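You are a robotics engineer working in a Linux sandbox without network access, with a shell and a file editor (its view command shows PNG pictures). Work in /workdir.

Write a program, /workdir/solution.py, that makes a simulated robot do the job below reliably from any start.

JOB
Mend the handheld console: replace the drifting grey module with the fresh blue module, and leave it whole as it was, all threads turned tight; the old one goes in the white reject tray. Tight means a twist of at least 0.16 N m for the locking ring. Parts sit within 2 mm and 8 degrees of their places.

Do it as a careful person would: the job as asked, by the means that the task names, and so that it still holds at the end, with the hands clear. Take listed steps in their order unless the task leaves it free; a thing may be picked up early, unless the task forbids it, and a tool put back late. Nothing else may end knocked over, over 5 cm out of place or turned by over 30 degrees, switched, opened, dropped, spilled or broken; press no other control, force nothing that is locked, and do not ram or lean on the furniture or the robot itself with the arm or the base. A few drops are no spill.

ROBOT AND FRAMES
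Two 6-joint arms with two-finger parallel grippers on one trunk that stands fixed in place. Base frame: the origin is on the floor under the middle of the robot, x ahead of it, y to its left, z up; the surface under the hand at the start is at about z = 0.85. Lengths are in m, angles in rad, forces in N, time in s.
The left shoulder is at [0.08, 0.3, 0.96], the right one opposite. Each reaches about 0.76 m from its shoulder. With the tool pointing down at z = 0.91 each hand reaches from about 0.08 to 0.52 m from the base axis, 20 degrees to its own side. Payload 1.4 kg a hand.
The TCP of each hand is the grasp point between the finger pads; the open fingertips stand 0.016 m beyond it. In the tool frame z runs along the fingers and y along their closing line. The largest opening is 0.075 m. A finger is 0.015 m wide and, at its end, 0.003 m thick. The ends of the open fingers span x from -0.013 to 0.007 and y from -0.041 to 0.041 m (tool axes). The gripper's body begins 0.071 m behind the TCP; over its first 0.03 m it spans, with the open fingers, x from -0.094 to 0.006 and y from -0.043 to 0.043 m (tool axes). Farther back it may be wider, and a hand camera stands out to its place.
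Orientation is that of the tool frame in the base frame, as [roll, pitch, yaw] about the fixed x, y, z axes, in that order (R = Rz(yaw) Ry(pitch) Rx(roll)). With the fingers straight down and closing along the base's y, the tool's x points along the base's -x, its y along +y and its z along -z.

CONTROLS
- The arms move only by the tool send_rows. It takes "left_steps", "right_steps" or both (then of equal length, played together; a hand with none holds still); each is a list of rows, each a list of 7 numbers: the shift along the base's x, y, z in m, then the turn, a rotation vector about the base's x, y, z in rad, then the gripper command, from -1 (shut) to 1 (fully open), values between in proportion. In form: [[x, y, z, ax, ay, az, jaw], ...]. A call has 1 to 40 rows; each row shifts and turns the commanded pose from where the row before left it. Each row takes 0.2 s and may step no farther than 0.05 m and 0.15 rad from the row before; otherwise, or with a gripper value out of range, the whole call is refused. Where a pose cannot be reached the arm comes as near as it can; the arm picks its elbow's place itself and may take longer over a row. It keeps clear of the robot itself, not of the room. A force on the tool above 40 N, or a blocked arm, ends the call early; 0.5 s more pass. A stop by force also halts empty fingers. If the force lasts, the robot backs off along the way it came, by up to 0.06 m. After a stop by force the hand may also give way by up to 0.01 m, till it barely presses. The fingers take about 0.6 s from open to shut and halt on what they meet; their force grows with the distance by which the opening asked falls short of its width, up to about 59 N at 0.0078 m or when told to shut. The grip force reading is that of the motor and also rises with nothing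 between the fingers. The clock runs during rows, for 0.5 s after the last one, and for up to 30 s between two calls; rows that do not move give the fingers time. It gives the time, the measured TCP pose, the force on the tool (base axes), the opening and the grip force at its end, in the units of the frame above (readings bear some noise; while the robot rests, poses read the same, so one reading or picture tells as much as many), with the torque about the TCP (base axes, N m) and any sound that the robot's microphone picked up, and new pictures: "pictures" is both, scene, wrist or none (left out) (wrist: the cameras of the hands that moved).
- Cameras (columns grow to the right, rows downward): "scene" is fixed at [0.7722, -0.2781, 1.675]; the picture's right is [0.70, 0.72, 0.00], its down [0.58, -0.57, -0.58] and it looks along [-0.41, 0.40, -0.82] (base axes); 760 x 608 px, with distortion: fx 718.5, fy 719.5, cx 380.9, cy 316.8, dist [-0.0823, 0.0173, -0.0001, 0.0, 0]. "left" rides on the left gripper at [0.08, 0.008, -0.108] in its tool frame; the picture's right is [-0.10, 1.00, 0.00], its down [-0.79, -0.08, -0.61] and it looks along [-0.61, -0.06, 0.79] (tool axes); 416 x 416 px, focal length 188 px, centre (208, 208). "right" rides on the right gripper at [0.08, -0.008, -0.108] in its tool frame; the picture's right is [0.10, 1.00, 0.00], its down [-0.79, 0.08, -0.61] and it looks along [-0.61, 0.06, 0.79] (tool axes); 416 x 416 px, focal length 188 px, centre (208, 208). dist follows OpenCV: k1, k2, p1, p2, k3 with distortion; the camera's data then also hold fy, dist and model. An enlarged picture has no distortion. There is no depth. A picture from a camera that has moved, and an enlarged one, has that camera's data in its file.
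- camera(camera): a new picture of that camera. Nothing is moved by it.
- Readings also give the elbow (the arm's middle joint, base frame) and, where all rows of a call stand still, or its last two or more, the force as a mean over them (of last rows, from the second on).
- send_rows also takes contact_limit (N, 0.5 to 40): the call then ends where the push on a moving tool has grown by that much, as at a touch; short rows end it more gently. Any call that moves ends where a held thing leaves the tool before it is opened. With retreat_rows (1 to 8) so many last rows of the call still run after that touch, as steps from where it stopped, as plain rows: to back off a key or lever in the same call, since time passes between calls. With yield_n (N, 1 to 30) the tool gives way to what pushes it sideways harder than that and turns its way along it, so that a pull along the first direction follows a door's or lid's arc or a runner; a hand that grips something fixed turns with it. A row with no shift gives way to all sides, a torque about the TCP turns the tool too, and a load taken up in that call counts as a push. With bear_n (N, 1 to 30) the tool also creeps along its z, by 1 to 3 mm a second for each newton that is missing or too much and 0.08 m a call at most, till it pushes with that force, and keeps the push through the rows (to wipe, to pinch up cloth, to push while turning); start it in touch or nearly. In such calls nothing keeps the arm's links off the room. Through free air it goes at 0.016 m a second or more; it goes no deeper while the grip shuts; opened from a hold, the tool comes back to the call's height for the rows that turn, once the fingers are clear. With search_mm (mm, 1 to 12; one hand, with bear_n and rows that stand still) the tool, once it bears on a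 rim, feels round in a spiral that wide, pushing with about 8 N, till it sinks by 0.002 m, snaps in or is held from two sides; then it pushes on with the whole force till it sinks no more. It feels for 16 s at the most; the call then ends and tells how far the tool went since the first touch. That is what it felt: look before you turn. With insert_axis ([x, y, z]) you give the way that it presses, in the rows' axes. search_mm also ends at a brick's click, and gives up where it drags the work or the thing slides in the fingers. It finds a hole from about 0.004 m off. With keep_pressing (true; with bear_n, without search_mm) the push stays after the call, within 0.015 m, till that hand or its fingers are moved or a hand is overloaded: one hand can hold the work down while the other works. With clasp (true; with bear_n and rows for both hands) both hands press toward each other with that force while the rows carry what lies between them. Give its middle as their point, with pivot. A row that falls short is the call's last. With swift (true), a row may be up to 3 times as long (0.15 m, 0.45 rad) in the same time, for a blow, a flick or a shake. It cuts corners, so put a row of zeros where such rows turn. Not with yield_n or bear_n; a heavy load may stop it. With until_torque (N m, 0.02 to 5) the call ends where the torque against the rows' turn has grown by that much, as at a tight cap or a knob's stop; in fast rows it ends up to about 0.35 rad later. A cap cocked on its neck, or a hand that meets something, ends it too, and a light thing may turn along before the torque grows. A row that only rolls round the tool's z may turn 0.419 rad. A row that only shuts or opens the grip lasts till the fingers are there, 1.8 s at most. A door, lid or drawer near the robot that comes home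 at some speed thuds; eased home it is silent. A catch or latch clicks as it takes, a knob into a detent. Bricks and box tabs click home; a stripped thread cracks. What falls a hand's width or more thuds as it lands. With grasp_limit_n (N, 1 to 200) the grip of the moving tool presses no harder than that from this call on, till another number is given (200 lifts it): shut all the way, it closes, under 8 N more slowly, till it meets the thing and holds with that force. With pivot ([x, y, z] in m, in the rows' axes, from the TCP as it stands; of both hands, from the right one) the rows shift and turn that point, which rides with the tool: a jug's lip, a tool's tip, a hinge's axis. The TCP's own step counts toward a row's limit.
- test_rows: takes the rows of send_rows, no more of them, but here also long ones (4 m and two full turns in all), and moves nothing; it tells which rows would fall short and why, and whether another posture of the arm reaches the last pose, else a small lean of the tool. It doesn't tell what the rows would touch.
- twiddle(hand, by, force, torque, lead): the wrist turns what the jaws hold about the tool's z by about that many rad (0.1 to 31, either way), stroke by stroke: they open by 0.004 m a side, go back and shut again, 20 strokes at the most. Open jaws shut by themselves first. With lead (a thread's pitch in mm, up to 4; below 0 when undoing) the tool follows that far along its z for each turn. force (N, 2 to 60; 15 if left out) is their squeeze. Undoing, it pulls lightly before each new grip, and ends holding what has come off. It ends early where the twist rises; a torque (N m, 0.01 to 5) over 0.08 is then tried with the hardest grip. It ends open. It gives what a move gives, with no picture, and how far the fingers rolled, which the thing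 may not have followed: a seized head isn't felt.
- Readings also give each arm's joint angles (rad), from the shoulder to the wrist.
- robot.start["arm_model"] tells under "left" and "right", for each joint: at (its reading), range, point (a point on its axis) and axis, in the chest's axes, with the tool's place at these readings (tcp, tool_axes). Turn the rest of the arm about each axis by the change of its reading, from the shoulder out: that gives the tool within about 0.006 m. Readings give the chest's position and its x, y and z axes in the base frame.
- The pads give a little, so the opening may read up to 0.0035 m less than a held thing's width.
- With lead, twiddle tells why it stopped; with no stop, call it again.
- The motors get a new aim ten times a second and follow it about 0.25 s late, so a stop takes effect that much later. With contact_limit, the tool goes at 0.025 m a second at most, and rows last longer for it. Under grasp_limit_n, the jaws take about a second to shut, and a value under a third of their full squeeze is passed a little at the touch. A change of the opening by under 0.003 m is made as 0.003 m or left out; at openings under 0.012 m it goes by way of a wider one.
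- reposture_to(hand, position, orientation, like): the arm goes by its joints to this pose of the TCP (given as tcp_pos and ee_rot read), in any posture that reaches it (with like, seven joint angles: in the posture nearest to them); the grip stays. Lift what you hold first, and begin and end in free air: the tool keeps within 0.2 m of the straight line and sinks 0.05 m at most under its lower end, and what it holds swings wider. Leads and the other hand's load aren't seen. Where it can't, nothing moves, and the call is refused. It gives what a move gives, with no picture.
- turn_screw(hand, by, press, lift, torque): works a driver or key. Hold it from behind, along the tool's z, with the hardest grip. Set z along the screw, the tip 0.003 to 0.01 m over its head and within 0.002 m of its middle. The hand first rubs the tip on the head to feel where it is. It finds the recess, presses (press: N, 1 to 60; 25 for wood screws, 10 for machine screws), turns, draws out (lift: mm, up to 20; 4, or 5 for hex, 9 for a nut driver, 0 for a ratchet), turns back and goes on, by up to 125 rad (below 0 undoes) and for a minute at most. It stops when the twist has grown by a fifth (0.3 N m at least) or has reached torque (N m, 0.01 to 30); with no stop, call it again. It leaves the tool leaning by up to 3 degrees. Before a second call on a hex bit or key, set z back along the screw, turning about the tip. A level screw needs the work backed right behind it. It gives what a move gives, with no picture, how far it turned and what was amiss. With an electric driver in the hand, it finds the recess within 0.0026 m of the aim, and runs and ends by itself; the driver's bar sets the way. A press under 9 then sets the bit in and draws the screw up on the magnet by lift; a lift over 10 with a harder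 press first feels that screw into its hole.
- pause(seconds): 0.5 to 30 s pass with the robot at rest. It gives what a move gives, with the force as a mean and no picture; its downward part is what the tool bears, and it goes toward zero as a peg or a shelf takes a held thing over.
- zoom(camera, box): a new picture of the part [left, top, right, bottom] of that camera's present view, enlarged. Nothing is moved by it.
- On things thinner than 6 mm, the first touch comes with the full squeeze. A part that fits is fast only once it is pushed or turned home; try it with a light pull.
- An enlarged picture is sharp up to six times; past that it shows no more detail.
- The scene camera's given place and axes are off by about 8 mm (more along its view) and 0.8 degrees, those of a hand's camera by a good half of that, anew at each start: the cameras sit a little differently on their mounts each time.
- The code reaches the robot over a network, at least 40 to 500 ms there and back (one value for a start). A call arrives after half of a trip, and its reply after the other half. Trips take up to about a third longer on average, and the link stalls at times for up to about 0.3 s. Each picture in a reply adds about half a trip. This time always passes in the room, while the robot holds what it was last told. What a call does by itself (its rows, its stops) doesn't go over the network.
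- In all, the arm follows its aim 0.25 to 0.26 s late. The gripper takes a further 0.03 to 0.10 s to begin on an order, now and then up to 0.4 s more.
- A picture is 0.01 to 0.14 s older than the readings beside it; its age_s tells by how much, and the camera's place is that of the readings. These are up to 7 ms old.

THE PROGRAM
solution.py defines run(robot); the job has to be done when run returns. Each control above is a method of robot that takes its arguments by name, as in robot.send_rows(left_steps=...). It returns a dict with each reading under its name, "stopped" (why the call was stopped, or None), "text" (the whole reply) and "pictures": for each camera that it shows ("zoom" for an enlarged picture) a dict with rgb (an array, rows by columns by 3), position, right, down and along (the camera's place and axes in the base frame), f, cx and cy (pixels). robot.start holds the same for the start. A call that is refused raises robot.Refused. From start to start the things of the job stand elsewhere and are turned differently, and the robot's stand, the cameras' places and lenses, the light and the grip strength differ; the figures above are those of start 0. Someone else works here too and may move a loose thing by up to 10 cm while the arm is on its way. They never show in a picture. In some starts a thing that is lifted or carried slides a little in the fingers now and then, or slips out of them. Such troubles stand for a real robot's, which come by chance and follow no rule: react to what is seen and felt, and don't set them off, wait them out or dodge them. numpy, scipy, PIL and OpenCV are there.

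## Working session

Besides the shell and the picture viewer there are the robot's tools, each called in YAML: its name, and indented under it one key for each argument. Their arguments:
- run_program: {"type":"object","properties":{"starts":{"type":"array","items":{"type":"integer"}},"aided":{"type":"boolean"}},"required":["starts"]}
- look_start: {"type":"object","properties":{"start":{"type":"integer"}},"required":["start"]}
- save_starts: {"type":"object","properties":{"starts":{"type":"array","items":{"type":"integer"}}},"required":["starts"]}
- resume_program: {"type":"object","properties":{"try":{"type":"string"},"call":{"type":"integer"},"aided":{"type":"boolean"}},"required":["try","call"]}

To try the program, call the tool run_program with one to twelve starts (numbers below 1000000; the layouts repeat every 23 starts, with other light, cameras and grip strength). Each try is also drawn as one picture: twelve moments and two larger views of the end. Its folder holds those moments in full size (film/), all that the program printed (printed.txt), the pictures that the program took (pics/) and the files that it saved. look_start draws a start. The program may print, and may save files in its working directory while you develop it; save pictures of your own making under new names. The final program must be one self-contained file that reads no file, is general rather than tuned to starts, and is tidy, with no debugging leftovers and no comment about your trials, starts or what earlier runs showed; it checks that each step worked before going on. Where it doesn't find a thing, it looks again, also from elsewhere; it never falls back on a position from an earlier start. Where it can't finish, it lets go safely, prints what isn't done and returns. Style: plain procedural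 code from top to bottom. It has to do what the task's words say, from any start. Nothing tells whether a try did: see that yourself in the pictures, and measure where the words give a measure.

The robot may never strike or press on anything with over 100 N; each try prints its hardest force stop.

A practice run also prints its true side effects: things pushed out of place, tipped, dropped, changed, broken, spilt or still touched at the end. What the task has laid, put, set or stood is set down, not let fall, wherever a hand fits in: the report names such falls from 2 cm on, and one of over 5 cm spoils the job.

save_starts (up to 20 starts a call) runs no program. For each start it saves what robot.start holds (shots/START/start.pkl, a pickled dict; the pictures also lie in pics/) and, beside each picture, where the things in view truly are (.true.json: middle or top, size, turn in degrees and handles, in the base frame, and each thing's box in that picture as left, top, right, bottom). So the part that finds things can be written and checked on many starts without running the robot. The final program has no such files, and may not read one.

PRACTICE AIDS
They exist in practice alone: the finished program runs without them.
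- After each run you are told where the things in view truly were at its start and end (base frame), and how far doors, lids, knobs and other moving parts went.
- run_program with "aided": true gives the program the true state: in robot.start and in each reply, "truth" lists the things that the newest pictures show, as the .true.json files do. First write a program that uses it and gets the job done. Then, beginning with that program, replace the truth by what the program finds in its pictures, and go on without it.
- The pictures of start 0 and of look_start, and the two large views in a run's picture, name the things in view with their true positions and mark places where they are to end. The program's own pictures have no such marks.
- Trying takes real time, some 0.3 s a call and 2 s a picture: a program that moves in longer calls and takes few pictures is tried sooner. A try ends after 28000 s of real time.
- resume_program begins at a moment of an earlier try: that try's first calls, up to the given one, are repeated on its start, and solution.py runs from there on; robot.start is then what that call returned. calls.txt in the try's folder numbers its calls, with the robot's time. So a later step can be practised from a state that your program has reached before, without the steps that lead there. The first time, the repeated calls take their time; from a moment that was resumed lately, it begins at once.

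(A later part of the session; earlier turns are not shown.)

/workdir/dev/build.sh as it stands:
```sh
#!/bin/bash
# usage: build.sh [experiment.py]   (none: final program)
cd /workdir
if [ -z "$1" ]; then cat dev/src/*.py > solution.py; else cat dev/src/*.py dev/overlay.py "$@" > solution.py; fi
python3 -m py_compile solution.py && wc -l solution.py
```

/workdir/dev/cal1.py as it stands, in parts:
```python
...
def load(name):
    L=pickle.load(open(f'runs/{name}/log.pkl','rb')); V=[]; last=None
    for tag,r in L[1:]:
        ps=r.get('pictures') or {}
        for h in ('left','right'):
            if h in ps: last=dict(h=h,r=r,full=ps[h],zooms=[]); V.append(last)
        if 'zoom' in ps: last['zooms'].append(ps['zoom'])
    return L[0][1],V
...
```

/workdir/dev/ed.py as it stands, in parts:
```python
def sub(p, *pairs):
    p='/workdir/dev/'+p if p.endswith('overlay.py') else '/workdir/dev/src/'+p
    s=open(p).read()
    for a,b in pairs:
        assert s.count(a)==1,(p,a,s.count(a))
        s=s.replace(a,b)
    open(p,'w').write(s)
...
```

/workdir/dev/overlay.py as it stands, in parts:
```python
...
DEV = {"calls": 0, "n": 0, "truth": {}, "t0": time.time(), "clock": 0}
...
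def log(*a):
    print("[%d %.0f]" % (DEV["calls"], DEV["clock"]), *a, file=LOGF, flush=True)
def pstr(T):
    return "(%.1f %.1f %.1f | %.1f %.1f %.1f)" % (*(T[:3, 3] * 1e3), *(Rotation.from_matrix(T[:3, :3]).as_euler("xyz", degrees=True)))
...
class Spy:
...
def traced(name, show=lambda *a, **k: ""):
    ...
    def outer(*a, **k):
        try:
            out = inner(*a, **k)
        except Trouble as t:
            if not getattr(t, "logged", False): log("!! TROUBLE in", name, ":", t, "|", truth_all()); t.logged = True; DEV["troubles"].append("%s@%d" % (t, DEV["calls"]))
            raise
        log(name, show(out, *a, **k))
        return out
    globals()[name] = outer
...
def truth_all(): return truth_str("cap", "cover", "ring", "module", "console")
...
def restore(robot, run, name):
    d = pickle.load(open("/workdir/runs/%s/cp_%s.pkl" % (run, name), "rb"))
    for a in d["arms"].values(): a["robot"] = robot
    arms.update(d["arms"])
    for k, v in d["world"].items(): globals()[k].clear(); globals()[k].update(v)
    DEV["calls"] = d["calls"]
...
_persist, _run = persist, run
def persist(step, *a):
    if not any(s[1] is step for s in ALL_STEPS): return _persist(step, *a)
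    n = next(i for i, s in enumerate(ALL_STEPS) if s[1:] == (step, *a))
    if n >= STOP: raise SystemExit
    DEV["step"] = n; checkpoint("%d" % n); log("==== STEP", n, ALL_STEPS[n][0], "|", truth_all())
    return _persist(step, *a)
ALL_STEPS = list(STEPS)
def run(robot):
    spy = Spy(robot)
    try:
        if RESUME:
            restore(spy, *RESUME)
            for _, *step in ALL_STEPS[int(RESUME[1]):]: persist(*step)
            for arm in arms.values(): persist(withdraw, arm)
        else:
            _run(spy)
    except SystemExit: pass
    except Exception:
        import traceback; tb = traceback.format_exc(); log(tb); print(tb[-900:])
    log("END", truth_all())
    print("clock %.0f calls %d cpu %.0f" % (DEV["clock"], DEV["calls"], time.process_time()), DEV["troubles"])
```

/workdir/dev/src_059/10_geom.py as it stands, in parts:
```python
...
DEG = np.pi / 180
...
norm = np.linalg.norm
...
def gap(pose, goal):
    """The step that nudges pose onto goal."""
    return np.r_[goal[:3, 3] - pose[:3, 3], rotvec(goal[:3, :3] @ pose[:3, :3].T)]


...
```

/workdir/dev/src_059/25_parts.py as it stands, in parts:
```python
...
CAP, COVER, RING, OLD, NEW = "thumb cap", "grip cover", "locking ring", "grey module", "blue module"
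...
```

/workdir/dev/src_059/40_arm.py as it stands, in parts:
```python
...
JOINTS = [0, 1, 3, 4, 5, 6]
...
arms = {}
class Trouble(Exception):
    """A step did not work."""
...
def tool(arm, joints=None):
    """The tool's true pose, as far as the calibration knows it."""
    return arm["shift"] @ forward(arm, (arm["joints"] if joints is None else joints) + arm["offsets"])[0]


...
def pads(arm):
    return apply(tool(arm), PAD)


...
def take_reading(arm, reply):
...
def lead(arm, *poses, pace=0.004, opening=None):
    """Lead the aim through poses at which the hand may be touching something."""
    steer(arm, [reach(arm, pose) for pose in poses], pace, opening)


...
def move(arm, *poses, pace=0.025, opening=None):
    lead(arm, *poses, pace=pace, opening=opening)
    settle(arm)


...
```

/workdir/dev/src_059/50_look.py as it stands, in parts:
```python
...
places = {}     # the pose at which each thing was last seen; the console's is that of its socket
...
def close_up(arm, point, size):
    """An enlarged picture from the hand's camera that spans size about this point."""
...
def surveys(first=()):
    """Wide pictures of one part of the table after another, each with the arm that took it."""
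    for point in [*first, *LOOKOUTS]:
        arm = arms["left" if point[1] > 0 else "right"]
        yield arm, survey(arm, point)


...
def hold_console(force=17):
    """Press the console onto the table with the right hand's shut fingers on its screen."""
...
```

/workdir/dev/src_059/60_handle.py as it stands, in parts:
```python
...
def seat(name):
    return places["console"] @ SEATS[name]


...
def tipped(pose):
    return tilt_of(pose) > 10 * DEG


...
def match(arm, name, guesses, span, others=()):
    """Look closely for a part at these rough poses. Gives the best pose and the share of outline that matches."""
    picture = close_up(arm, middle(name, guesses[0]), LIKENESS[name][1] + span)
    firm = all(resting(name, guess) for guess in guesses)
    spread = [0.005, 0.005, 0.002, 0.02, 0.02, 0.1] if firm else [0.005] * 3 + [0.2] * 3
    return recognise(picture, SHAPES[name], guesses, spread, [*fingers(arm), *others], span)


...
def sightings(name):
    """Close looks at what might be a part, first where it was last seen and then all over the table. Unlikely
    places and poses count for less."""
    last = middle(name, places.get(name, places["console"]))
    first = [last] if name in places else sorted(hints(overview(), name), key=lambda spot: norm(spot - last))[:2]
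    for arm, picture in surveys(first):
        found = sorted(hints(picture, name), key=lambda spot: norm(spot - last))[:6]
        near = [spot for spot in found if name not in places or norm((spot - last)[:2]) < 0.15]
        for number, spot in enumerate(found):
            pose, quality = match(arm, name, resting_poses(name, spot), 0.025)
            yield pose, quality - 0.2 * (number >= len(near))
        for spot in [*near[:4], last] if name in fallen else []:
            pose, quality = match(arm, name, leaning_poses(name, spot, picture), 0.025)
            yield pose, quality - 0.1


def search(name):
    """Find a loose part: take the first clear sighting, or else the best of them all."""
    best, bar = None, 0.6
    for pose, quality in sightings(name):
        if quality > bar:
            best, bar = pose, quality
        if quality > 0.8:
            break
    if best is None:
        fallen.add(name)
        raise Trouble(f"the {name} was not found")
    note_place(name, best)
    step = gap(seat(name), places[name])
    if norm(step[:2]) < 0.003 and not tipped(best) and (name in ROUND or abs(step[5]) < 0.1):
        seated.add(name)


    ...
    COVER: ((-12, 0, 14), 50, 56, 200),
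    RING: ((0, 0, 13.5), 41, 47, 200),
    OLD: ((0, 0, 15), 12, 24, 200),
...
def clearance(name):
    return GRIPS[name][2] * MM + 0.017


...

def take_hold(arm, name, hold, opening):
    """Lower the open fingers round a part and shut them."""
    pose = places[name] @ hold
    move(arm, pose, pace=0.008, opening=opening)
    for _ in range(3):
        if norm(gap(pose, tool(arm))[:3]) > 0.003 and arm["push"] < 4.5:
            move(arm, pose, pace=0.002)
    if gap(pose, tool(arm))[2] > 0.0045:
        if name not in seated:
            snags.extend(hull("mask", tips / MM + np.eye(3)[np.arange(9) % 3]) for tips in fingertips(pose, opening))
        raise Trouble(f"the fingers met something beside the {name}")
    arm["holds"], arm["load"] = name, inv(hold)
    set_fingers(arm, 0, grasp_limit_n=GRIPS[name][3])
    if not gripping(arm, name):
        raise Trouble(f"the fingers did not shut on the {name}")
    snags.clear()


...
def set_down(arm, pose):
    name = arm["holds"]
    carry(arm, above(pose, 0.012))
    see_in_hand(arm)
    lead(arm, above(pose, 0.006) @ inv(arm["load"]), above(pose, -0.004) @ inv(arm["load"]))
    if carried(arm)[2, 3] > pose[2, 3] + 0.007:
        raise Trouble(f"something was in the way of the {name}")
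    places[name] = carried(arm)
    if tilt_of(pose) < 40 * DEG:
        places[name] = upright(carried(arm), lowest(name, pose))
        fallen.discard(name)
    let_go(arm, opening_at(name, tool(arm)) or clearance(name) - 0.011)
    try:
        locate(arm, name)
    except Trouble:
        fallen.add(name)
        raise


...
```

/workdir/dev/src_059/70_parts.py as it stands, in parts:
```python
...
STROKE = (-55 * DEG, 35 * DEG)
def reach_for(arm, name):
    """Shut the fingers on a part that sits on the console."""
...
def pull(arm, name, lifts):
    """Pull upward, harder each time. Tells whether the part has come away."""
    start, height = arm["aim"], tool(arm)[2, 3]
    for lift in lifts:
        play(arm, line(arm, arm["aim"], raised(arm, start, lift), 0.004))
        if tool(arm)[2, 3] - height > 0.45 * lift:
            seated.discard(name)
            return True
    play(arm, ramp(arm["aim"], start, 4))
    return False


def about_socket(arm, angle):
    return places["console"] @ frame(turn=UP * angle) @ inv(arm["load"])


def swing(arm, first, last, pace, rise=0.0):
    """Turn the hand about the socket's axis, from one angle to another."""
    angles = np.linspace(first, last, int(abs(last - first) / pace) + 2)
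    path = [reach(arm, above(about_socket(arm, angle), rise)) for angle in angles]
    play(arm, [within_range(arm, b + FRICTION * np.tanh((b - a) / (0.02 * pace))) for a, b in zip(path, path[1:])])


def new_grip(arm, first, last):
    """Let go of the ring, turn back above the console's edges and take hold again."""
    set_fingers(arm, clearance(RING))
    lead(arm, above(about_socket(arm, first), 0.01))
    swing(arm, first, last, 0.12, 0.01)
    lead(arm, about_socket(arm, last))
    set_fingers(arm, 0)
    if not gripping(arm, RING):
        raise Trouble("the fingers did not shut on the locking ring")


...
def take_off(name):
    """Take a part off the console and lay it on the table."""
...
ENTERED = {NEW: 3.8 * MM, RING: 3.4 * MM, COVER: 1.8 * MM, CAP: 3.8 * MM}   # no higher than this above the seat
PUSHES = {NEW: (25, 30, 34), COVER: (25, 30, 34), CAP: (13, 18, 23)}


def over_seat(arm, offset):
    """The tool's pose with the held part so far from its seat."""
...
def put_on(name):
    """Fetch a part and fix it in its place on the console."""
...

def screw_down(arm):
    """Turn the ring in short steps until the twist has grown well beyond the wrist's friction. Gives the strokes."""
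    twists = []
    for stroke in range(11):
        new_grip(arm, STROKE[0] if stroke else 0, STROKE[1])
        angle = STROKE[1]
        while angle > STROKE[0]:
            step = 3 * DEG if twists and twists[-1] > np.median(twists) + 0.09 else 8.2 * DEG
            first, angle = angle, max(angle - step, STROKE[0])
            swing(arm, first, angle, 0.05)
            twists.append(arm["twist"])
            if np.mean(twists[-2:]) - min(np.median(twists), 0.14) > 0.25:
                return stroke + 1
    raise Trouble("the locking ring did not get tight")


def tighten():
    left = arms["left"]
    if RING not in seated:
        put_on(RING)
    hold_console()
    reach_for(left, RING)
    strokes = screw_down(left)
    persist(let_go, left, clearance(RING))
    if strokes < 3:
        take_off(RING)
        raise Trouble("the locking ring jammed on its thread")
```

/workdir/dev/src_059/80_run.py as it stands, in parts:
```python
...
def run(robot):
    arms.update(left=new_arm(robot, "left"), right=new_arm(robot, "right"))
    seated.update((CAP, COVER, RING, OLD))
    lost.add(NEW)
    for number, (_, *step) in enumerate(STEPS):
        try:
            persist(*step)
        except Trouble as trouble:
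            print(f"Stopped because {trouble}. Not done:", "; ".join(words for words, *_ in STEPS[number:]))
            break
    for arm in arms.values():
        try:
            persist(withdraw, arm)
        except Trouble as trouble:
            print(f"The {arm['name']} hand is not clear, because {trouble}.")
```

```bash
cd /workdir; for r in runs/05[39]_start* runs/048_start*; do echo -n "$r: "; awk '/STEP 8/,/STEP 9/' $r/log.txt | grep new_grip | sed -E 's/.*pads \[ *([0-9.-]+) +([0-9.-]+) +([0-9.-]+) *\] w ([0-9.]+).*/\3:\4/' | head -8 | tr '\n' ' '; echo; done
```

```text
runs/053_start1: 
runs/053_start13: 
runs/053_start3: 
runs/053_start6: 880.3:44.3 879.6:44.3 879.6:44.3 880.7:43.9 880.8:43.9 
runs/059_start56: 880.:43.2 881.5:43.2 878.9:43.2 881.7:42.9 880.8:42.9 882.8:42.9 
runs/059_start57: 879.4:43.1 880.6:43.1 881.2:42.9 880.:42.9 882.3:42.9 880.1:43.1 
runs/059_start58: 879.4:43.2 878.6:42.8 879.8:42.8 884.:42.8 883.7:42.8 
runs/059_start59: 880.3:44.0 879.9:44.0 881.8:42.9 [259 516] !! TROUBLE in new_grip : the fingers did not shut on the locking ring | fresh blue module [481, 161, 875] y-90.0 t0(old); console grip cover [471, 477, 860] y-90.0 t0(old); console thumb cap [458, 370, 858] y-72.0 t64(old); handheld console [470, 71, 873] y-89.0 t0(old); new joystick module [746, 134, 863] y-90.0 t0(old); worn joystick module [773, 322, 863] y-90.0 t0(old); locking ring [481, 162, 874] y-30.0 t0(old); drifting grey module [461, -135, 865] y-90.0 t0(old) 
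runs/059_start60: 881.5:44.3 882.7:43.9 882.4:43.9 880.9:43.9 880.8:43.9 
runs/059_start61: 877.7:44.1 881.6:43.8 880.9:43.8 879.9:43.7 880.2:43.5 
runs/048_start29: 882.6:42.9 878.8:43.1 879.4:42.9 882.:42.9 879.2:42.9 880.2:43.1 
runs/048_start30: 880.4:43.2 881.:43.2 880.8:43.0 880.4:43.0 882.7:43.0 
runs/048_start31: 879.8:42.9 880.8:42.9 881.6:42.9 881.5:42.9 880.4:42.9 
runs/048_start32: 881.8:44.0 880.6:44.0 881.4:43.8 881.3:43.8 879.7:43.6 
runs/048_start33: 880.8:43.0 880.8:43.0 880.5:43.0 881.5:43.0 878.3:43.2 
runs/048_start34: 881.9:43.7 881.5:43.7 883.:43.4 881.2:43.2 881.3:43.2 
runs/048_start35: 882.4:43.0 879.4:43.0 881.4:43.0 879.9:43.0 881.6:43.0 
runs/048_start36: 882.9:44.1 881.5:44.1 880.8:43.7 880.5:43.7 880.7:43.7 879.9:44.5 
runs/048_start37: 883.:43.7 882.2:43.7 882.3:43.7 878.6:43.7 879.6:43.5 
runs/048_start38: 878.2:43.9 880.2:43.8 879.4:43.6 879.3:43.3 877.7:43.2 
runs/048_start39: 880.6:44.1 881.8:44.1 882.2:43.7 881.4:43.7 881.3:43.7 
runs/048_start40: 882.5:43.2 880.6:43.0 881.8:43.0 881.9:43.0 884.5:42.8 
```

```bash
cd /workdir; ls runs/059_start59; sed -n '238,262p' runs/059_start59/calls.txt | cut -c1-260; awk '$1>=238 && $1<=262' runs/059_start59/forces.txt | cut -c1-200
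```

```text
calls.txt
cp_0.pkl
cp_1.pkl
cp_2.pkl
cp_3.pkl
cp_4.pkl
cp_5.pkl
cp_6.pkl
cp_7.pkl
cp_8.pkl
film
film.png
fits
forces.txt
log.txt
pics
printed.txt
solution.py
wide
238 481.1 s send_rows
239 482.4 s send_rows
240 484.2 s send_rows
241 487.7 s send_rows
242 489.0 s send_rows
243 490.9 s send_rows
244 492.2 s send_rows
245 493.5 s send_rows
246 494.8 s send_rows
247 496.1 s send_rows
248 497.4 s send_rows
249 498.8 s send_rows
250 500.1 s send_rows
251 501.4 s send_rows
252 502.7 s send_rows
253 504.1 s send_rows
254 505.4 s send_rows
255 507.1 s send_rows
256 508.8 s send_rows
257 512.4 s send_rows
258 513.7 s send_rows
259 515.5 s send_rows
260 516.6 s send_rows
261 518.3 s send_rows
262 520.2 s send_rows
238 481.1 l 3 l F[-6.9, 1.9, -0.2] T[0.29, -0.55, 0.06] w44.0 g53 r F[-0.4, 0.2, 16.8] T[0.13, -0.05, -0.03] w0.0 g40
239 482.4 l 2 l F[-2.3, 0.6, -0.9] T[0.07, 0.03, 0.01] w64.0 g0 r F[-1.2, 0.1, 17.0] T[0.12, -0.09, 0.02] w0.0 g40
240 484.2 l 5 l F[1.4, -1.3, 0.1] T[0.03, 0.04, 0.02] w64.0 g0 r F[-1.5, 0.1, 16.8] T[0.12, -0.11, 0.0] w0.0 g40
241 487.7 l 14 l F[-4.8, 1.9, -1.3] T[-0.05, -0.01, -0.04] w64.0 g0 r F[-0.8, -1.2, 17.2] T[0.14, -0.08, -0.02] w0.0 g40
242 489.0 l 3 l F[-0.2, -0.1, 0.6] T[0.02, 0.04, 0.04] w64.0 g0 r F[-0.5, -0.4, 16.8] T[0.16, -0.05, -0.01] w0.0 g40
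243 490.9 l 2 l F[-1.4, 1.1, -0.2] T[-0.1, 0.01, 0.04] w42.9 g54 r F[-0.7, -0.7, 17.2] T[0.12, -0.06, 0.0] w0.0 g40
244 492.2 l 3 l F[-2.1, 0.0, -1.1] T[0.04, 0.06, 0.09] w42.9 g54 r F[-1.7, -0.1, 16.2] T[0.19, -0.07, -0.02] w0.0 g40
245 493.5 l 3 l F[4.6, -1.8, 1.4] T[-0.03, 0.12, 0.05] w42.9 g54 r F[0.1, -0.9, 16.7] T[0.11, -0.07, -0.01] w0.0 g41
246 494.8 l 3 l F[7.2, -3.0, 1.8] T[-0.09, 0.05, 0.14] w42.9 g54 r F[-1.0, -0.7, 16.1] T[0.2, -0.06, -0.03] w0.0 g40
247 496.1 l 3 l F[3.6, -0.1, 0.6] T[-0.14, 0.0, 0.06] w42.9 g54 r F[0.1, -0.8, 16.8] T[0.1, -0.07, -0.01] w0.0 g40
248 497.4 l 3 l F[4.9, -1.3, 0.8] T[0.02, 0.02, 0.13] w42.9 g54 r F[-0.9, -1.2, 16.4] T[0.14, -0.06, 0.0] w0.0 g40
249 498.8 l 3 l F[5.1, -0.9, 3.6] T[-0.06, 0.08, 0.1] w42.9 g54 r F[-0.6, 0.2, 16.4] T[0.12, -0.06, -0.04] w0.0 g40
250 500.1 l 3 l F[0.6, -0.5, 1.1] T[-0.01, -0.05, 0.08] w42.9 g54 r F[0.0, 0.0, 16.1] T[0.11, -0.07, -0.03] w0.0 g40
251 501.4 l 3 l F[-4.4, 1.8, -1.1] T[-0.01, -0.13, 0.13] w42.9 g54 r F[-0.8, 0.0, 17.1] T[0.13, -0.09, -0.04] w0.0 g40
252 502.7 l 3 l F[-5.9, 2.5, 0.6] T[-0.01, -0.14, 0.09] w42.9 g54 r F[-0.2, -0.3, 16.5] T[0.15, -0.09, 0.02] w0.0 g40
253 504.1 l 3 l F[-5.9, 2.2, 0.3] T[0.11, -0.19, 0.06] w42.9 g54 r F[-0.5, -0.8, 16.7] T[0.15, -0.09, -0.05] w0.0 g40
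254 505.4 l 3 l F[-3.8, 1.6, 0.4] T[0.07, -0.06, 0.07] w42.9 g54 r F[-0.4, -0.7, 16.9] T[0.13, -0.06, -0.01] w0.0 g40
255 507.1 l 2 l F[-0.5, -0.8, 0.6] T[0.01, -0.01, 0.0] w64.0 g0 r F[-1.2, 0.1, 16.1] T[0.17, -0.13, -0.06] w0.0 g40
256 508.8 l 5 l F[3.4, -0.6, 1.8] T[0.02, 0.02, 0.08] w64.0 g0 r F[-0.7, 0.1, 16.5] T[0.13, -0.06, 0.0] w0.0 g40
257 512.4 l 14 l F[-3.0, 1.6, -0.7] T[0.0, -0.01, -0.06] w64.0 g0 r F[1.0, -0.9, 16.4] T[0.15, -0.08, -0.04] w0.0 g40
258 513.7 l 3 l F[4.8, -1.8, 0.9] T[0.01, 0.04, -0.04] w64.0 g0 r F[-0.7, 0.0, 17.1] T[0.19, -0.05, 0.01] w0.0 g39
259 515.5 l 2 l F[0.4, 1.2, 1.4] T[-0.05, -0.05, 0.03] w40.5 g54 r F[-1.0, -0.4, 17.4] T[0.15, -0.03, 0.01] w0.0 g40
260 516.6 l 2 l F[1.0, 0.5, 2.2] T[0.25, 0.22, 0.03] w40.5 g53 r F[-0.4, -0.3, 17.1] T[0.14, -0.11, -0.01] w0.0 g40
261 518.3 l 2 l F[0.6, -0.9, 0.9] T[0.03, 0.02, 0.01] w55.6 g0 r F[-0.8, -0.6, 17.3] T[0.13, -0.08, -0.04] w0.0 g39
262 520.2 l 6 l F[1.5, 0.2, -0.7] T[0.03, 0.0, 0.03] w55.6 g0 r F[-1.3, -0.3, 16.8] T[0.15, -0.07, 0.0] w0.0 g40
```

```bash
cd /workdir; cat > dev/q1.py <<'EOF'
def run(robot):
    spy = Spy(robot)
    restore(spy, "059_start59", "8")
    left = arms["left"]
    for a in arms.values(): take_reading(a, robot.start)
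    print("pads", pads(left) * 1e3, "console", pstr(places["console"]), "tool", pstr(tool(left)))
    pic = close_up(left, pads(left), 0.1)
    cv2.imwrite("grip.png", np.clip(pic["smooth"][:, :, ::-1], 0, 255).astype(np.uint8))
    print(truth_all())
EOF
dev/build.sh dev/q1.py
```

```text
1757 solution.py
```

resume_program:
  try: "059_start59"
  call: 259
  aided: true

```text
start 59: the program ran to its end; ended at 516 s after 1 calls; force stops 0; side effects: handheld is still touched; handheld ring is still touched; picture: runs/060_start59/film.png
truly, at the start (base frame, m): fresh blue module middle [0.379, 0.277, 0.861], turned 89.0 degrees; console grip cover middle [0.47, 0.161, 0.874], turned -90.0 degrees; console thumb cap middle [0.482, 0.161, 0.887], turned -90.0 degrees; white reject tray top [0.46, -0.135, 0.854], turned -90.0 degrees; spares tray middle [0.46, 0.275, 0.853], turned -90.0 degrees; white reject tray middle [0.46, -0.135, 0.853], turned -90.0 degrees; handheld console middle [0.47, 0.07, 0.873], turned -90.0 degrees; sponge middle [0.65, 0.22, 0.866]; rubber stamp middle [0.665, 0.385, 0.889], turned -90.0 degrees; board brush middle [0.645, -0.15, 0.867], turned -10.0 degrees; repair ticket middle [0.637, 0.5, 0.85], turned -90.0 degrees; new joystick module middle [0.746, 0.21, 0.863], turned -90.0 degrees; new joystick module middle [0.746, 0.172, 0.863], turned -90.0 degrees; scrap tray middle [0.77, 0.3, 0.867], turned -90.0 degrees; worn joystick module middle [0.773, 0.322, 0.863], turned -90.0 degrees; ink pad middle [0.75, 0.495, 0.858], turned -90.0 degrees
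truly, at the end (base frame, m): fresh blue module middle [0.483, 0.162, 0.875], turned -91.0 degrees; locking ring middle [0.483, 0.163, 0.873], turned 58.0 degrees; console grip cover middle [0.471, 0.477, 0.86], turned -90.0 degrees; console thumb cap middle [0.458, 0.37, 0.858], turned -72.0 degrees; drifting grey module middle [0.461, -0.135, 0.865], turned -90.0 degrees; white reject tray top [0.46, -0.135, 0.854], turned -90.0 degrees; handheld console middle [0.471, 0.072, 0.873], turned -90.0 degrees; spares tray middle [0.46, 0.275, 0.853], turned -90.0 degrees; white reject tray middle [0.46, -0.135, 0.853], turned -90.0 degrees; sponge middle [0.65, 0.22, 0.866]; flux-stained main board middle [0.663, 0.0, 0.854], turned -90.0 degrees; board tray middle [0.705, 0.0, 0.856], turned -90.0 degrees; board brush middle [0.645, -0.15, 0.867], turned -10.0 degrees; new joystick module middle [0.746, 0.172, 0.863], turned -90.0 degrees; new joystick module middle [0.746, 0.134, 0.863], turned -90.0 degrees; new joystick module middle [0.746, 0.21, 0.863], turned -90.0 degrees
pads [486.9116 161.2153 884.3543] console (486.4 161.9 864.2 | 0.0 0.0 0.9) tool (483.3 158.7 893.6 | -179.6 14.2 -144.3)
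fresh blue module [483, 162, 875] y-91.0 t0; locking ring [483, 163, 873] y58.0 t0; console grip cover [471, 477, 860] y-90.0 t0; console thumb cap [458, 370, 858] y-72.0 t64; handheld console [471, 72, 873] y-90.0 t0; new joystick module [746, 210, 863] y-90.0 t0
```

```bash
cd /workdir/dev; cat > /tmp/e.py <<'EOF'
import sys; sys.path.insert(0, "/workdir/dev")
from ed import sub, cut
sub("60_handle.py",
('''def take_hold(arm, name, hold, opening):
    """Lower the open fingers round a part and shut them."""
    pose = places[name] @ hold
    move(arm, pose, pace=0.008, opening=opening)
    for _ in range(3):
        if norm(gap(pose, tool(arm))[:3]) > 0.003 and arm["push"] < 4.5:
            move(arm, pose, pace=0.002)
''', '''def lower(arm, pose, opening):
    """Bring the open fingers down to a pose, and correct them while they are off it and touch nothing."""
    move(arm, pose, pace=0.008, opening=opening)
    for _ in range(3):
        if norm(gap(pose, tool(arm))[:3]) > 0.0027 and arm["push"] < 4.5:
            move(arm, pose, pace=0.002)


def take_hold(arm, name, hold, opening):
    """Lower the open fingers round a part and shut them."""
    pose = places[name] @ hold
    lower(arm, pose, opening)
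'''),
('RING: ((0, 0, 13.5), 41, 47, 200)', 'RING: ((0, 0, 13), 39, 47, 200)'),
('''    for arm, picture in surveys(first):
        found =''', '''    for arm, picture in surveys(first):
        if name in fallen and norm(last - seat(name)[:3, 3]) < 0.06:
            yield match(arm, name, [seat(name)], 0.01)
        found ='''),
('''    if norm(step[:2]) < 0.003 and not tipped(best)''', '''    if norm(step[:3]) < 0.008 and not tipped(best)'''),
)
sub("70_parts.py",
('''    lead(arm, about_socket(arm, last))
''', '''    lower(arm, about_socket(arm, last), clearance(RING))
'''),
('''def screw_down(arm):
    """Turn the ring in short steps until the twist has grown well beyond the wrist's friction. Gives the strokes."""
    twists = []
''', '''def screw_down(arm):
    """Turn the ring in short steps. Tells whether the twist has grown well beyond the wrist's friction."""
'''),
('''                return stroke + 1
    raise Trouble("the locking ring did not get tight")
''', '''                return True
    return False
'''),
('''    if RING not in seated:
        put_on(RING)
''', '''    if RING not in seated:
        twists.clear()
        put_on(RING)
'''),
('''    strokes = screw_down(left)
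''', '''    tight = screw_down(left)
'''),
('''    if strokes < 3:
        take_off(RING)
        raise Trouble("the locking ring jammed on its thread")''', '''    if not tight or len(twists) < 25:   # tight within half a turn means cocked on the thread
        take_off(RING)
        raise Trouble("the locking ring did not run down its thread")'''),
('''CAP: (13, 18, 23)}
''', '''CAP: (13, 18, 23)}

twists = []   # the twist after each step by which the ring has been turned since it was put on
'''),
)
sub("80_run.py",
('''        except Trouble:
            if attempt''', '''        except Exception:
            if attempt'''),
('''        except Trouble as trouble:
            print(f"Stopped''', '''        except Exception as trouble:
            print(f"Stopped'''),
('''        except Trouble as trouble:
            print(f"The {arm''', '''        except Exception as trouble:
            print(f"The {arm'''),
)
sub("overlay.py",
('''            raise
        log(name, show''', '''            raise
        except Exception as t:
            import traceback
            if not getattr(t, "logged", False): log("!! BUG", traceback.format_exc()); t.logged = True; DEV["troubles"].append("BUG %r@%d" % (t, DEV["calls"]))
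            raise
        log(name, show'''),
('''    return _persist(step, *a)
ALL_STEPS''', '''    def guarded(*b):
        try: return step(*b)
        except Trouble as t:
            if not getattr(t, "logged", False): log("!! TROUBLE in step:", t, "|", truth_all()); t.logged = True; DEV["troubles"].append("%s@%d" % (t, DEV["calls"]))
            raise
        except Exception as t:
            import traceback
            if not getattr(t, "logged", False): log("!! BUG", traceback.format_exc()); t.logged = True; DEV["troubles"].append("BUG %r@%d" % (t, DEV["calls"]))
            raise
    return _persist(guarded, *a)
ALL_STEPS'''),
)
EOF
python3 /tmp/e.py; cat full.py; cd ..; dev/build.sh dev/full.py
```

```text
1771 solution.py
```

run_program:
  starts: [59,62,63,64,65,69,70,71]
  aided: true

```text
start 59: the program ran to its end; ended at 649 s after 336 calls; force stops 0; side effects: none; picture: runs/061_start59/film.png
truly, at the start (base frame, m): fresh blue module middle [0.379, 0.277, 0.861], turned 89.0 degrees; console grip cover middle [0.47, 0.161, 0.874], turned -90.0 degrees; console thumb cap middle [0.482, 0.161, 0.887], turned -90.0 degrees; white reject tray top [0.46, -0.135, 0.854], turned -90.0 degrees; spares tray middle [0.46, 0.275, 0.853], turned -90.0 degrees; white reject tray middle [0.46, -0.135, 0.853], turned -90.0 degrees; handheld console middle [0.47, 0.07, 0.873], turned -90.0 degrees; sponge middle [0.65, 0.22, 0.866]; rubber stamp middle [0.665, 0.385, 0.889], turned -90.0 degrees; board brush middle [0.645, -0.15, 0.867], turned -10.0 degrees; repair ticket middle [0.637, 0.5, 0.85], turned -90.0 degrees; new joystick module middle [0.746, 0.21, 0.863], turned -90.0 degrees; new joystick module middle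 [0.746, 0.172, 0.863], turned -90.0 degrees; scrap tray middle [0.77, 0.3, 0.867], turned -90.0 degrees; worn joystick module middle [0.773, 0.322, 0.863], turned -90.0 degrees; ink pad middle [0.75, 0.495, 0.858], turned -90.0 degrees
truly, at the end (base frame, m): fresh blue module middle [0.481, 0.163, 0.875], turned -89.0 degrees; locking ring middle [0.481, 0.164, 0.872], turned -122.0 degrees; console grip cover middle [0.469, 0.164, 0.874], turned -90.0 degrees; console thumb cap middle [0.481, 0.164, 0.887], turned -79.0 degrees; drifting grey module middle [0.461, -0.134, 0.865], turned -90.0 degrees; white reject tray top [0.46, -0.135, 0.854], turned -90.0 degrees; spares tray middle [0.46, 0.275, 0.853], turned -90.0 degrees; white reject tray middle [0.46, -0.135, 0.853], turned -90.0 degrees; handheld console middle [0.47, 0.073, 0.873], turned -89.0 degrees; sponge middle [0.65, 0.22, 0.866]; rubber stamp middle [0.665, 0.385, 0.889], turned -90.0 degrees; board brush middle [0.645, -0.15, 0.867], turned -10.0 degrees; repair ticket middle [0.637, 0.5, 0.85], turned -90.0 degrees; new joystick module middle [0.746, 0.21, 0.863], turned -90.0 degrees; scrap tray middle [0.77, 0.3, 0.867], turned -90.0 degrees; new joystick module middle [0.746, 0.172, 0.863], turned -90.0 degrees
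clock 649 calls 336 cpu 35 []

start 62: the program ran to its end; ended at 666 s after 325 calls; force stops 0; side effects: none; picture: runs/061_start62/film.png
truly, at the start (base frame, m): fresh blue module middle [0.336, 0.139, 0.861], turned -115.0 degrees; console grip cover middle [0.42, 0.111, 0.874], turned -90.0 degrees; console thumb cap middle [0.432, 0.111, 0.887], turned -90.0 degrees; white reject tray top [0.41, -0.185, 0.854], turned -90.0 degrees; spares tray middle [0.41, 0.225, 0.853], turned -90.0 degrees; white reject tray middle [0.41, -0.185, 0.853], turned -90.0 degrees; rubber stamp middle [0.615, 0.335, 0.889], turned -90.0 degrees; board brush middle [0.595, -0.2, 0.867], turned -10.0 degrees; repair ticket middle [0.587, 0.45, 0.85], turned -90.0 degrees; sponge middle [0.6, 0.17, 0.866]; handheld console middle [0.42, 0.02, 0.873], turned -90.0 degrees; scrap tray middle [0.72, 0.25, 0.867], turned -90.0 degrees; flux-stained main board middle [0.613, -0.05, 0.854], turned -90.0 degrees; new joystick module middle [0.696, 0.16, 0.863], turned -90.0 degrees; new joystick module middle [0.696, 0.122, 0.863], turned -90.0 degrees; board tray middle [0.655, -0.05, 0.856], turned -90.0 degrees
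truly, at the end (base frame, m): fresh blue module middle [0.43, 0.111, 0.875], turned -89.0 degrees; locking ring middle [0.43, 0.112, 0.872], turned -36.0 degrees; console grip cover middle [0.418, 0.112, 0.874], turned -90.0 degrees; console thumb cap middle [0.43, 0.112, 0.887], turned -88.0 degrees; drifting grey module middle [0.41, -0.186, 0.865], turned -90.0 degrees; white reject tray top [0.41, -0.185, 0.854], turned -90.0 degrees; spares tray middle [0.41, 0.225, 0.853], turned -90.0 degrees; white reject tray middle [0.41, -0.185, 0.853], turned -90.0 degrees; rubber stamp middle [0.615, 0.335, 0.889], turned -90.0 degrees; board brush middle [0.595, -0.2, 0.867], turned -10.0 degrees; repair ticket middle [0.587, 0.45, 0.85], turned -90.0 degrees; sponge middle [0.6, 0.17, 0.866]; handheld console middle [0.419, 0.021, 0.873], turned -89.0 degrees; ink pad middle [0.7, 0.445, 0.858], turned -90.0 degrees; flux-stained main board middle [0.613, -0.05, 0.854], turned -90.0 degrees; scrap tray middle [0.72, 0.25, 0.867], turned -90.0 degrees
clock 665 calls 325 cpu 32 []

start 63: the program ran to its end; ended at 563 s after 321 calls; force stops 0; side effects: none; picture: runs/061_start63/film.png
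truly, at the start (base frame, m): fresh blue module middle [0.377, 0.031, 0.861], turned -139.0 degrees; console grip cover middle [0.47, 0.111, 0.874], turned -90.0 degrees; console thumb cap middle [0.482, 0.111, 0.887], turned -90.0 degrees; white reject tray top [0.46, -0.185, 0.854], turned -90.0 degrees; spares tray middle [0.46, 0.225, 0.853], turned -90.0 degrees; white reject tray middle [0.46, -0.185, 0.853], turned -90.0 degrees; board brush middle [0.645, -0.2, 0.867], turned -10.0 degrees; sponge middle [0.65, 0.17, 0.866]; handheld console middle [0.47, 0.02, 0.873], turned -90.0 degrees; flux-stained main board middle [0.663, -0.05, 0.854], turned -90.0 degrees; scrap tray middle [0.77, 0.25, 0.867], turned -90.0 degrees; board tray middle [0.705, -0.05, 0.856], turned -90.0 degrees; parts tray middle [0.77, 0.12, 0.861], turned -90.0 degrees; new thumb cap middle [0.792, 0.16, 0.861], turned -90.0 degrees; unsoldered main board middle [0.751, -0.05, 0.854], turned -90.0 degrees; new thumb cap middle [0.792, 0.122, 0.861], turned -90.0 degrees
truly, at the end (base frame, m): fresh blue module middle [0.479, 0.111, 0.875], turned -89.0 degrees; locking ring middle [0.479, 0.112, 0.872], turned -126.0 degrees; console grip cover middle [0.467, 0.112, 0.874], turned -89.0 degrees; console thumb cap middle [0.479, 0.112, 0.887], turned -91.0 degrees; drifting grey module middle [0.462, -0.185, 0.865], turned -90.0 degrees; white reject tray top [0.46, -0.185, 0.854], turned -90.0 degrees; spares tray middle [0.46, 0.225, 0.853], turned -90.0 degrees; white reject tray middle [0.46, -0.185, 0.853], turned -90.0 degrees; rubber stamp middle [0.665, 0.335, 0.889], turned -90.0 degrees; board brush middle [0.645, -0.2, 0.867], turned -10.0 degrees; handheld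 console middle [0.468, 0.021, 0.873], turned -89.0 degrees; sponge middle [0.65, 0.17, 0.866]; flux-stained main board middle [0.663, -0.05, 0.854], turned -90.0 degrees; scrap tray middle [0.77, 0.25, 0.867], turned -90.0 degrees
clock 563 calls 321 cpu 33 []

start 64: the program ran to its end; ended at 640 s after 335 calls; force stops 0; side effects: none; picture: runs/061_start64/film.png
truly, at the start (base frame, m): fresh blue module middle [0.383, 0.072, 0.861], turned 85.0 degrees; console grip cover middle [0.47, 0.161, 0.874], turned -90.0 degrees; console thumb cap middle [0.482, 0.161, 0.887], turned -90.0 degrees; white reject tray top [0.46, -0.135, 0.854], turned -90.0 degrees; spares tray middle [0.46, 0.275, 0.853], turned -90.0 degrees; white reject tray middle [0.46, -0.135, 0.853], turned -90.0 degrees; handheld console middle [0.47, 0.07, 0.873], turned -90.0 degrees; sponge middle [0.65, 0.22, 0.866]; board brush middle [0.645, -0.15, 0.867], turned -10.0 degrees; repair ticket middle [0.637, 0.5, 0.85], turned -90.0 degrees; new joystick module middle [0.746, 0.134, 0.863], turned -90.0 degrees; ink pad middle [0.75, 0.495, 0.858], turned -90.0 degrees; flux-stained main board middle [0.663, 0.0, 0.854], turned -90.0 degrees; parts tray middle [0.77, 0.17, 0.861], turned -90.0 degrees; new thumb cap middle [0.792, 0.21, 0.861], turned -90.0 degrees; new thumb cap middle [0.792, 0.172, 0.861], turned -90.0 degrees
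truly, at the end (base frame, m): fresh blue module middle [0.48, 0.16, 0.875], turned -89.0 degrees; locking ring middle [0.48, 0.161, 0.872], turned -33.0 degrees; console grip cover middle [0.468, 0.162, 0.874], turned -90.0 degrees; console thumb cap middle [0.48, 0.161, 0.887], turned -91.0 degrees; drifting grey module middle [0.459, -0.135, 0.865], turned -90.0 degrees; white reject tray top [0.46, -0.135, 0.854], turned -90.0 degrees; spares tray middle [0.46, 0.275, 0.853], turned -90.0 degrees; white reject tray middle [0.46, -0.135, 0.853], turned -90.0 degrees; handheld console middle [0.469, 0.07, 0.873], turned -89.0 degrees; sponge middle [0.65, 0.22, 0.866]; rubber stamp middle [0.665, 0.385, 0.889], turned -90.0 degrees; board brush middle [0.645, -0.15, 0.867], turned -10.0 degrees; scrap tray middle [0.77, 0.3, 0.867], turned -90.0 degrees; new joystick module middle [0.746, 0.134, 0.863], turned -90.0 degrees
truly, parts that move: tweezers leg turns from 0 (shut) to 4 (open) degrees: -0 at the start, -0 to -0 on the way, -0 at the end
clock 640 calls 335 cpu 35 []

start 65: the program ran to its end; ended at 710 s after 339 calls; force stops 0; side effects: none; picture: runs/061_start65/film.png
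truly, at the start (base frame, m): fresh blue module middle [0.406, 0.371, 0.861], turned 5.0 degrees; console grip cover middle [0.47, 0.161, 0.874], turned -90.0 degrees; console thumb cap middle [0.482, 0.161, 0.887], turned -90.0 degrees; white reject tray top [0.46, -0.135, 0.854], turned -90.0 degrees; spares tray middle [0.46, 0.275, 0.853], turned -90.0 degrees; white reject tray middle [0.46, -0.135, 0.853], turned -90.0 degrees; handheld console middle [0.47, 0.07, 0.873], turned -90.0 degrees; sponge middle [0.65, 0.22, 0.866]; rubber stamp middle [0.665, 0.385, 0.889], turned -90.0 degrees; board brush middle [0.645, -0.15, 0.867], turned -10.0 degrees; repair ticket middle [0.637, 0.5, 0.85], turned -90.0 degrees; new joystick module middle [0.746, 0.21, 0.863], turned -90.0 degrees; new joystick module middle [0.746, 0.172, 0.863], turned -90.0 degrees; scrap tray middle [0.77, 0.3, 0.867], turned -90.0 degrees; worn joystick module middle [0.773, 0.283, 0.863], turned -50.0 degrees; worn joystick module middle [0.773, 0.322, 0.863], turned -90.0 degrees
truly, at the end (base frame, m): fresh blue module middle [0.48, 0.162, 0.875], turned -89.0 degrees; locking ring middle [0.48, 0.163, 0.872], turned -130.0 degrees; console grip cover middle [0.468, 0.163, 0.874], turned -90.0 degrees; console thumb cap middle [0.48, 0.163, 0.887], turned -82.0 degrees; drifting grey module middle [0.458, -0.135, 0.865], turned -91.0 degrees; white reject tray top [0.46, -0.135, 0.854], turned -90.0 degrees; spares tray middle [0.46, 0.275, 0.853], turned -90.0 degrees; white reject tray middle [0.46, -0.135, 0.853], turned -90.0 degrees; handheld console middle [0.469, 0.072, 0.873], turned -90.0 degrees; sponge middle [0.65, 0.22, 0.866]; rubber stamp middle [0.665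, 0.385, 0.889], turned -90.0 degrees; repair ticket middle [0.637, 0.5, 0.85], turned -90.0 degrees; board brush middle [0.645, -0.15, 0.867], turned -10.0 degrees; new joystick module middle [0.746, 0.21, 0.863], turned -90.0 degrees; new joystick module middle [0.746, 0.172, 0.863], turned -90.0 degrees; scrap tray middle [0.77, 0.3, 0.867], turned -90.0 degrees
clock 710 calls 339 cpu 34 []

start 69: the program ran to its end; ended at 659 s after 346 calls; force stops 0; side effects: none; picture: runs/061_start69/film.png
truly, at the start (base frame, m): fresh blue module middle [0.521, 0.292, 0.861], turned 77.0 degrees; console grip cover middle [0.42, 0.111, 0.874], turned -90.0 degrees; console thumb cap middle [0.432, 0.111, 0.887], turned -90.0 degrees; white reject tray top [0.41, -0.185, 0.854], turned -90.0 degrees; spares tray middle [0.41, 0.225, 0.853], turned -90.0 degrees; white reject tray middle [0.41, -0.185, 0.853], turned -90.0 degrees; rubber stamp middle [0.615, 0.335, 0.889], turned -90.0 degrees; board brush middle [0.595, -0.2, 0.867], turned -10.0 degrees; sponge middle [0.6, 0.17, 0.866]; repair ticket middle [0.587, 0.45, 0.85], turned -90.0 degrees; handheld console middle [0.42, 0.02, 0.873], turned -90.0 degrees; ink pad middle [0.7, 0.445, 0.858], turned -90.0 degrees; flux-stained main board middle [0.613, -0.05, 0.854], turned -90.0 degrees; scrap tray middle [0.72, 0.25, 0.867], turned -90.0 degrees; new joystick module middle [0.696, 0.16, 0.863], turned -90.0 degrees; worn joystick module middle [0.723, 0.233, 0.863], turned -50.0 degrees
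truly, at the end (base frame, m): fresh blue module middle [0.43, 0.111, 0.875], turned -89.0 degrees; locking ring middle [0.43, 0.112, 0.872], turned -41.0 degrees; console grip cover middle [0.418, 0.112, 0.874], turned -90.0 degrees; console thumb cap middle [0.43, 0.112, 0.887], turned -91.0 degrees; drifting grey module middle [0.409, -0.186, 0.865], turned -90.0 degrees; white reject tray top [0.41, -0.185, 0.854], turned -90.0 degrees; spares tray middle [0.41, 0.225, 0.853], turned -90.0 degrees; white reject tray middle [0.41, -0.185, 0.853], turned -90.0 degrees; rubber stamp middle [0.615, 0.335, 0.889], turned -90.0 degrees; board brush middle [0.595, -0.2, 0.867], turned -10.0 degrees; repair ticket middle [0.587, 0.45, 0.85], turned -90.0 degrees; sponge middle [0.6, 0.17, 0.866]; handheld console middle [0.419, 0.021, 0.873], turned -89.0 degrees; ink pad middle [0.7, 0.445, 0.858], turned -90.0 degrees; flux-stained main board middle [0.613, -0.05, 0.854], turned -90.0 degrees; scrap tray middle [0.72, 0.25, 0.867], turned -90.0 degrees
clock 659 calls 346 cpu 36 []

start 70: the program ran to its end; ended at 661 s after 328 calls; force stops 0; side effects: none; picture: runs/061_start70/film.png
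truly, at the start (base frame, m): fresh blue module middle [0.372, 0.084, 0.861], turned 9.0 degrees; console grip cover middle [0.47, 0.111, 0.874], turned -90.0 degrees; console thumb cap middle [0.482, 0.111, 0.887], turned -90.0 degrees; white reject tray top [0.46, -0.185, 0.854], turned -90.0 degrees; spares tray middle [0.46, 0.225, 0.853], turned -90.0 degrees; white reject tray middle [0.46, -0.185, 0.853], turned -90.0 degrees; rubber stamp middle [0.665, 0.335, 0.889], turned -90.0 degrees; board brush middle [0.645, -0.2, 0.867], turned -10.0 degrees; repair ticket middle [0.637, 0.45, 0.85], turned -90.0 degrees; sponge middle [0.65, 0.17, 0.866]; handheld console middle [0.47, 0.02, 0.873], turned -90.0 degrees; flux-stained main board middle [0.663, -0.05, 0.854], turned -90.0 degrees; ink pad middle [0.75, 0.445, 0.858], turned -90.0 degrees; scrap tray middle [0.77, 0.25, 0.867], turned -90.0 degrees; new joystick module middle [0.746, 0.16, 0.863], turned -90.0 degrees; worn joystick module middle [0.773, 0.233, 0.863], turned -50.0 degrees
truly, at the end (base frame, m): fresh blue module middle [0.479, 0.111, 0.875], turned -89.0 degrees; locking ring middle [0.479, 0.112, 0.872], turned -115.0 degrees; console grip cover middle [0.467, 0.112, 0.874], turned -89.0 degrees; console thumb cap middle [0.479, 0.112, 0.887], turned -92.0 degrees; drifting grey module middle [0.46, -0.185, 0.865], turned -90.0 degrees; white reject tray top [0.46, -0.185, 0.854], turned -90.0 degrees; spares tray middle [0.46, 0.225, 0.853], turned -90.0 degrees; white reject tray middle [0.46, -0.185, 0.853], turned -90.0 degrees; rubber stamp middle [0.665, 0.335, 0.889], turned -90.0 degrees; board brush middle [0.645, -0.2, 0.867], turned -10.0 degrees; repair ticket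 middle [0.637, 0.45, 0.85], turned -90.0 degrees; sponge middle [0.65, 0.17, 0.866]; handheld console middle [0.468, 0.021, 0.873], turned -89.0 degrees; ink pad middle [0.75, 0.445, 0.858], turned -90.0 degrees; flux-stained main board middle [0.663, -0.05, 0.854], turned -90.0 degrees; scrap tray middle [0.77, 0.25, 0.867], turned -90.0 degrees
clock 660 calls 328 cpu 35 []

start 71: the program ran to its end; ended at 685 s after 337 calls; force stops 0; side effects: none; picture: runs/061_start71/film.png
truly, at the start (base frame, m): fresh blue module middle [0.445, 0.32, 0.861], turned 119.0 degrees; console grip cover middle [0.47, 0.111, 0.874], turned -90.0 degrees; console thumb cap middle [0.482, 0.111, 0.887], turned -90.0 degrees; white reject tray top [0.46, -0.185, 0.854], turned -90.0 degrees; spares tray middle [0.46, 0.225, 0.853], turned -90.0 degrees; white reject tray middle [0.46, -0.185, 0.853], turned -90.0 degrees; board brush middle [0.645, -0.2, 0.867], turned -10.0 degrees; sponge middle [0.65, 0.17, 0.866]; repair ticket middle [0.637, 0.45, 0.85], turned -90.0 degrees; handheld console middle [0.47, 0.02, 0.873], turned -90.0 degrees; flux-stained main board middle [0.663, -0.05, 0.854], turned -90.0 degrees; new joystick module middle [0.746, 0.16, 0.863], turned -90.0 degrees; scrap tray middle [0.77, 0.25, 0.867], turned -90.0 degrees; new joystick module middle [0.746, 0.122, 0.863], turned -90.0 degrees; board tray middle [0.705, -0.05, 0.856], turned -90.0 degrees; new joystick module middle [0.746, 0.084, 0.863], turned -90.0 degrees
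truly, at the end (base frame, m): fresh blue module middle [0.476, 0.11, 0.875], turned -89.0 degrees; locking ring middle [0.476, 0.111, 0.872], turned -28.0 degrees; console grip cover middle [0.464, 0.111, 0.874], turned -89.0 degrees; console thumb cap middle [0.476, 0.111, 0.887], turned -98.0 degrees; drifting grey module middle [0.461, -0.186, 0.865], turned -89.0 degrees; white reject tray top [0.46, -0.185, 0.854], turned -90.0 degrees; spares tray middle [0.46, 0.225, 0.853], turned -90.0 degrees; white reject tray middle [0.46, -0.185, 0.853], turned -90.0 degrees; board brush middle [0.645, -0.2, 0.867], turned -10.0 degrees; rubber stamp middle [0.665, 0.335, 0.889], turned -90.0 degrees; repair ticket middle [0.637, 0.45, 0.85], turned -90.0 degrees; handheld console middle [0.467, 0.02, 0.873], turned -89.0 degrees; sponge middle [0.65, 0.17, 0.866]; flux-stained main board middle [0.663, -0.05, 0.854], turned -90.0 degrees; ink pad middle [0.75, 0.445, 0.858], turned -90.0 degrees; scrap tray middle [0.77, 0.25, 0.867], turned -90.0 degrees
clock 685 calls 337 cpu 34 []
```

```bash
cd /workdir; cp -r dev/src dev/src_061; for s in 59 62 63 64 65 69 70 71; do r=runs/061_start$s; echo -n "$s: "; awk '/STEP 8/,/STEP 9/' $r/log.txt | grep new_grip | sed -E 's/.*pads \[ *([0-9.-]+) +([0-9.-]+) +([0-9.-]+) *\] w ([0-9.]+).*/\3:\4/' | head -8 | tr '\n' ' '; echo -n " | "; awk '/STEP 8/,/STEP 9/' $r/log.txt | grep swing | tail -9 | awk '{printf "%s:%s ", $4, $6}'; grep "STEP 9" $r/log.txt | cut -d' ' -f1; done
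cat > dev/q2.py <<'EOF'
import glob
def run(robot):
    spy = Spy(robot)
    best = None
    for d in glob.glob("/workdir/runs/061_start*"):
        cp = pickle.load(open(d + "/cp_9.pkl", "rb"))
        j = np.array(robot.start["left_joint angles"])[JOINTS]
        e = np.abs(cp["arms"]["left"]["joints"] - j).max()
        if best is None or e < best[0]: best = (e, d.split("/")[-1])
    restore(spy, best[1], "9")
    left = arms["left"]
    hold_console(23)
    reach_for(left, RING)
    new_grip(left, 0, STROKE[0])
    out = []
    a = STROKE[0]
    for k in range(26):
        swing(left, a, a + 2.5 * DEG, 0.05); a += 2.5 * DEG
        out.append(round(left["twist"], 2))
    print(best, out)
EOF
dev/build.sh dev/q2.py
```

```text
59: 878.6:44.0 878.8:43.7 879.4:43.5 880.2:43.2 879.8:43.2  | -22:0.09 -31:0.17 -34:0.27 -37:0.20 -40:0.24 -43:0.28 -46:0.27 -49:0.30 -52:0.40 [296
62: 878.9:43.2 878.6:43.1 879.9:43.0 879.3:42.9 880.7:42.9  | -6:0.14 -14:0.11 -22:0.10 -31:0.08 -39:0.18 -47:0.27 -50:0.27 -53:0.37 -55:0.34 [287
63: 878.:43.2 880.4:42.9 877.3:42.9 879.8:42.9 878.5:42.9  | -14:0.10 -22:0.04 -31:0.10 -39:0.23 -42:0.22 -45:0.30 -48:0.28 -51:0.33 -54:0.34 [283
64: 879.8:43.2 879.9:43.2 879.5:43.2 878.6:43.2 879.1:42.8  | 10:0.10 2:0.14 -6:0.07 -14:0.09 -22:0.10 -31:0.13 -39:0.17 -47:0.34 -50:0.39 [297
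65: 878.7:43.3 880.:43.0 877.9:43.1 877.6:43.1 879.5:43.0 879.5:43.3  | -42:0.20 -45:0.22 -48:0.29 -51:0.36 -54:0.28 -55:0.29 35:-0.07 32:0.25 29:0.46 [286
69: 878.1:43.2 879.8:43.2 880.6:42.8 879.8:42.8 879.6:42.8 877.3:43.2  | -42:0.19 -45:0.25 -48:0.30 -51:0.27 -54:0.31 -55:0.33 35:-0.07 32:0.34 29:0.60 [308
70: 877.3:44.1 879.5:44.1 878.8:44.1 881.:43.8 878.6:43.8  | 2:0.07 -6:0.11 -14:0.10 -22:0.08 -31:0.15 -39:0.25 -42:0.26 -45:0.35 -48:0.39 [289
71: 880.6:43.7 879.1:43.3 879.6:43.0 878.:43.0 878.8:43.0  | 2:0.05 -6:0.07 -14:0.08 -22:0.08 -31:0.15 -39:0.23 -42:0.26 -45:0.32 -48:0.37 [299
1790 solution.py
```

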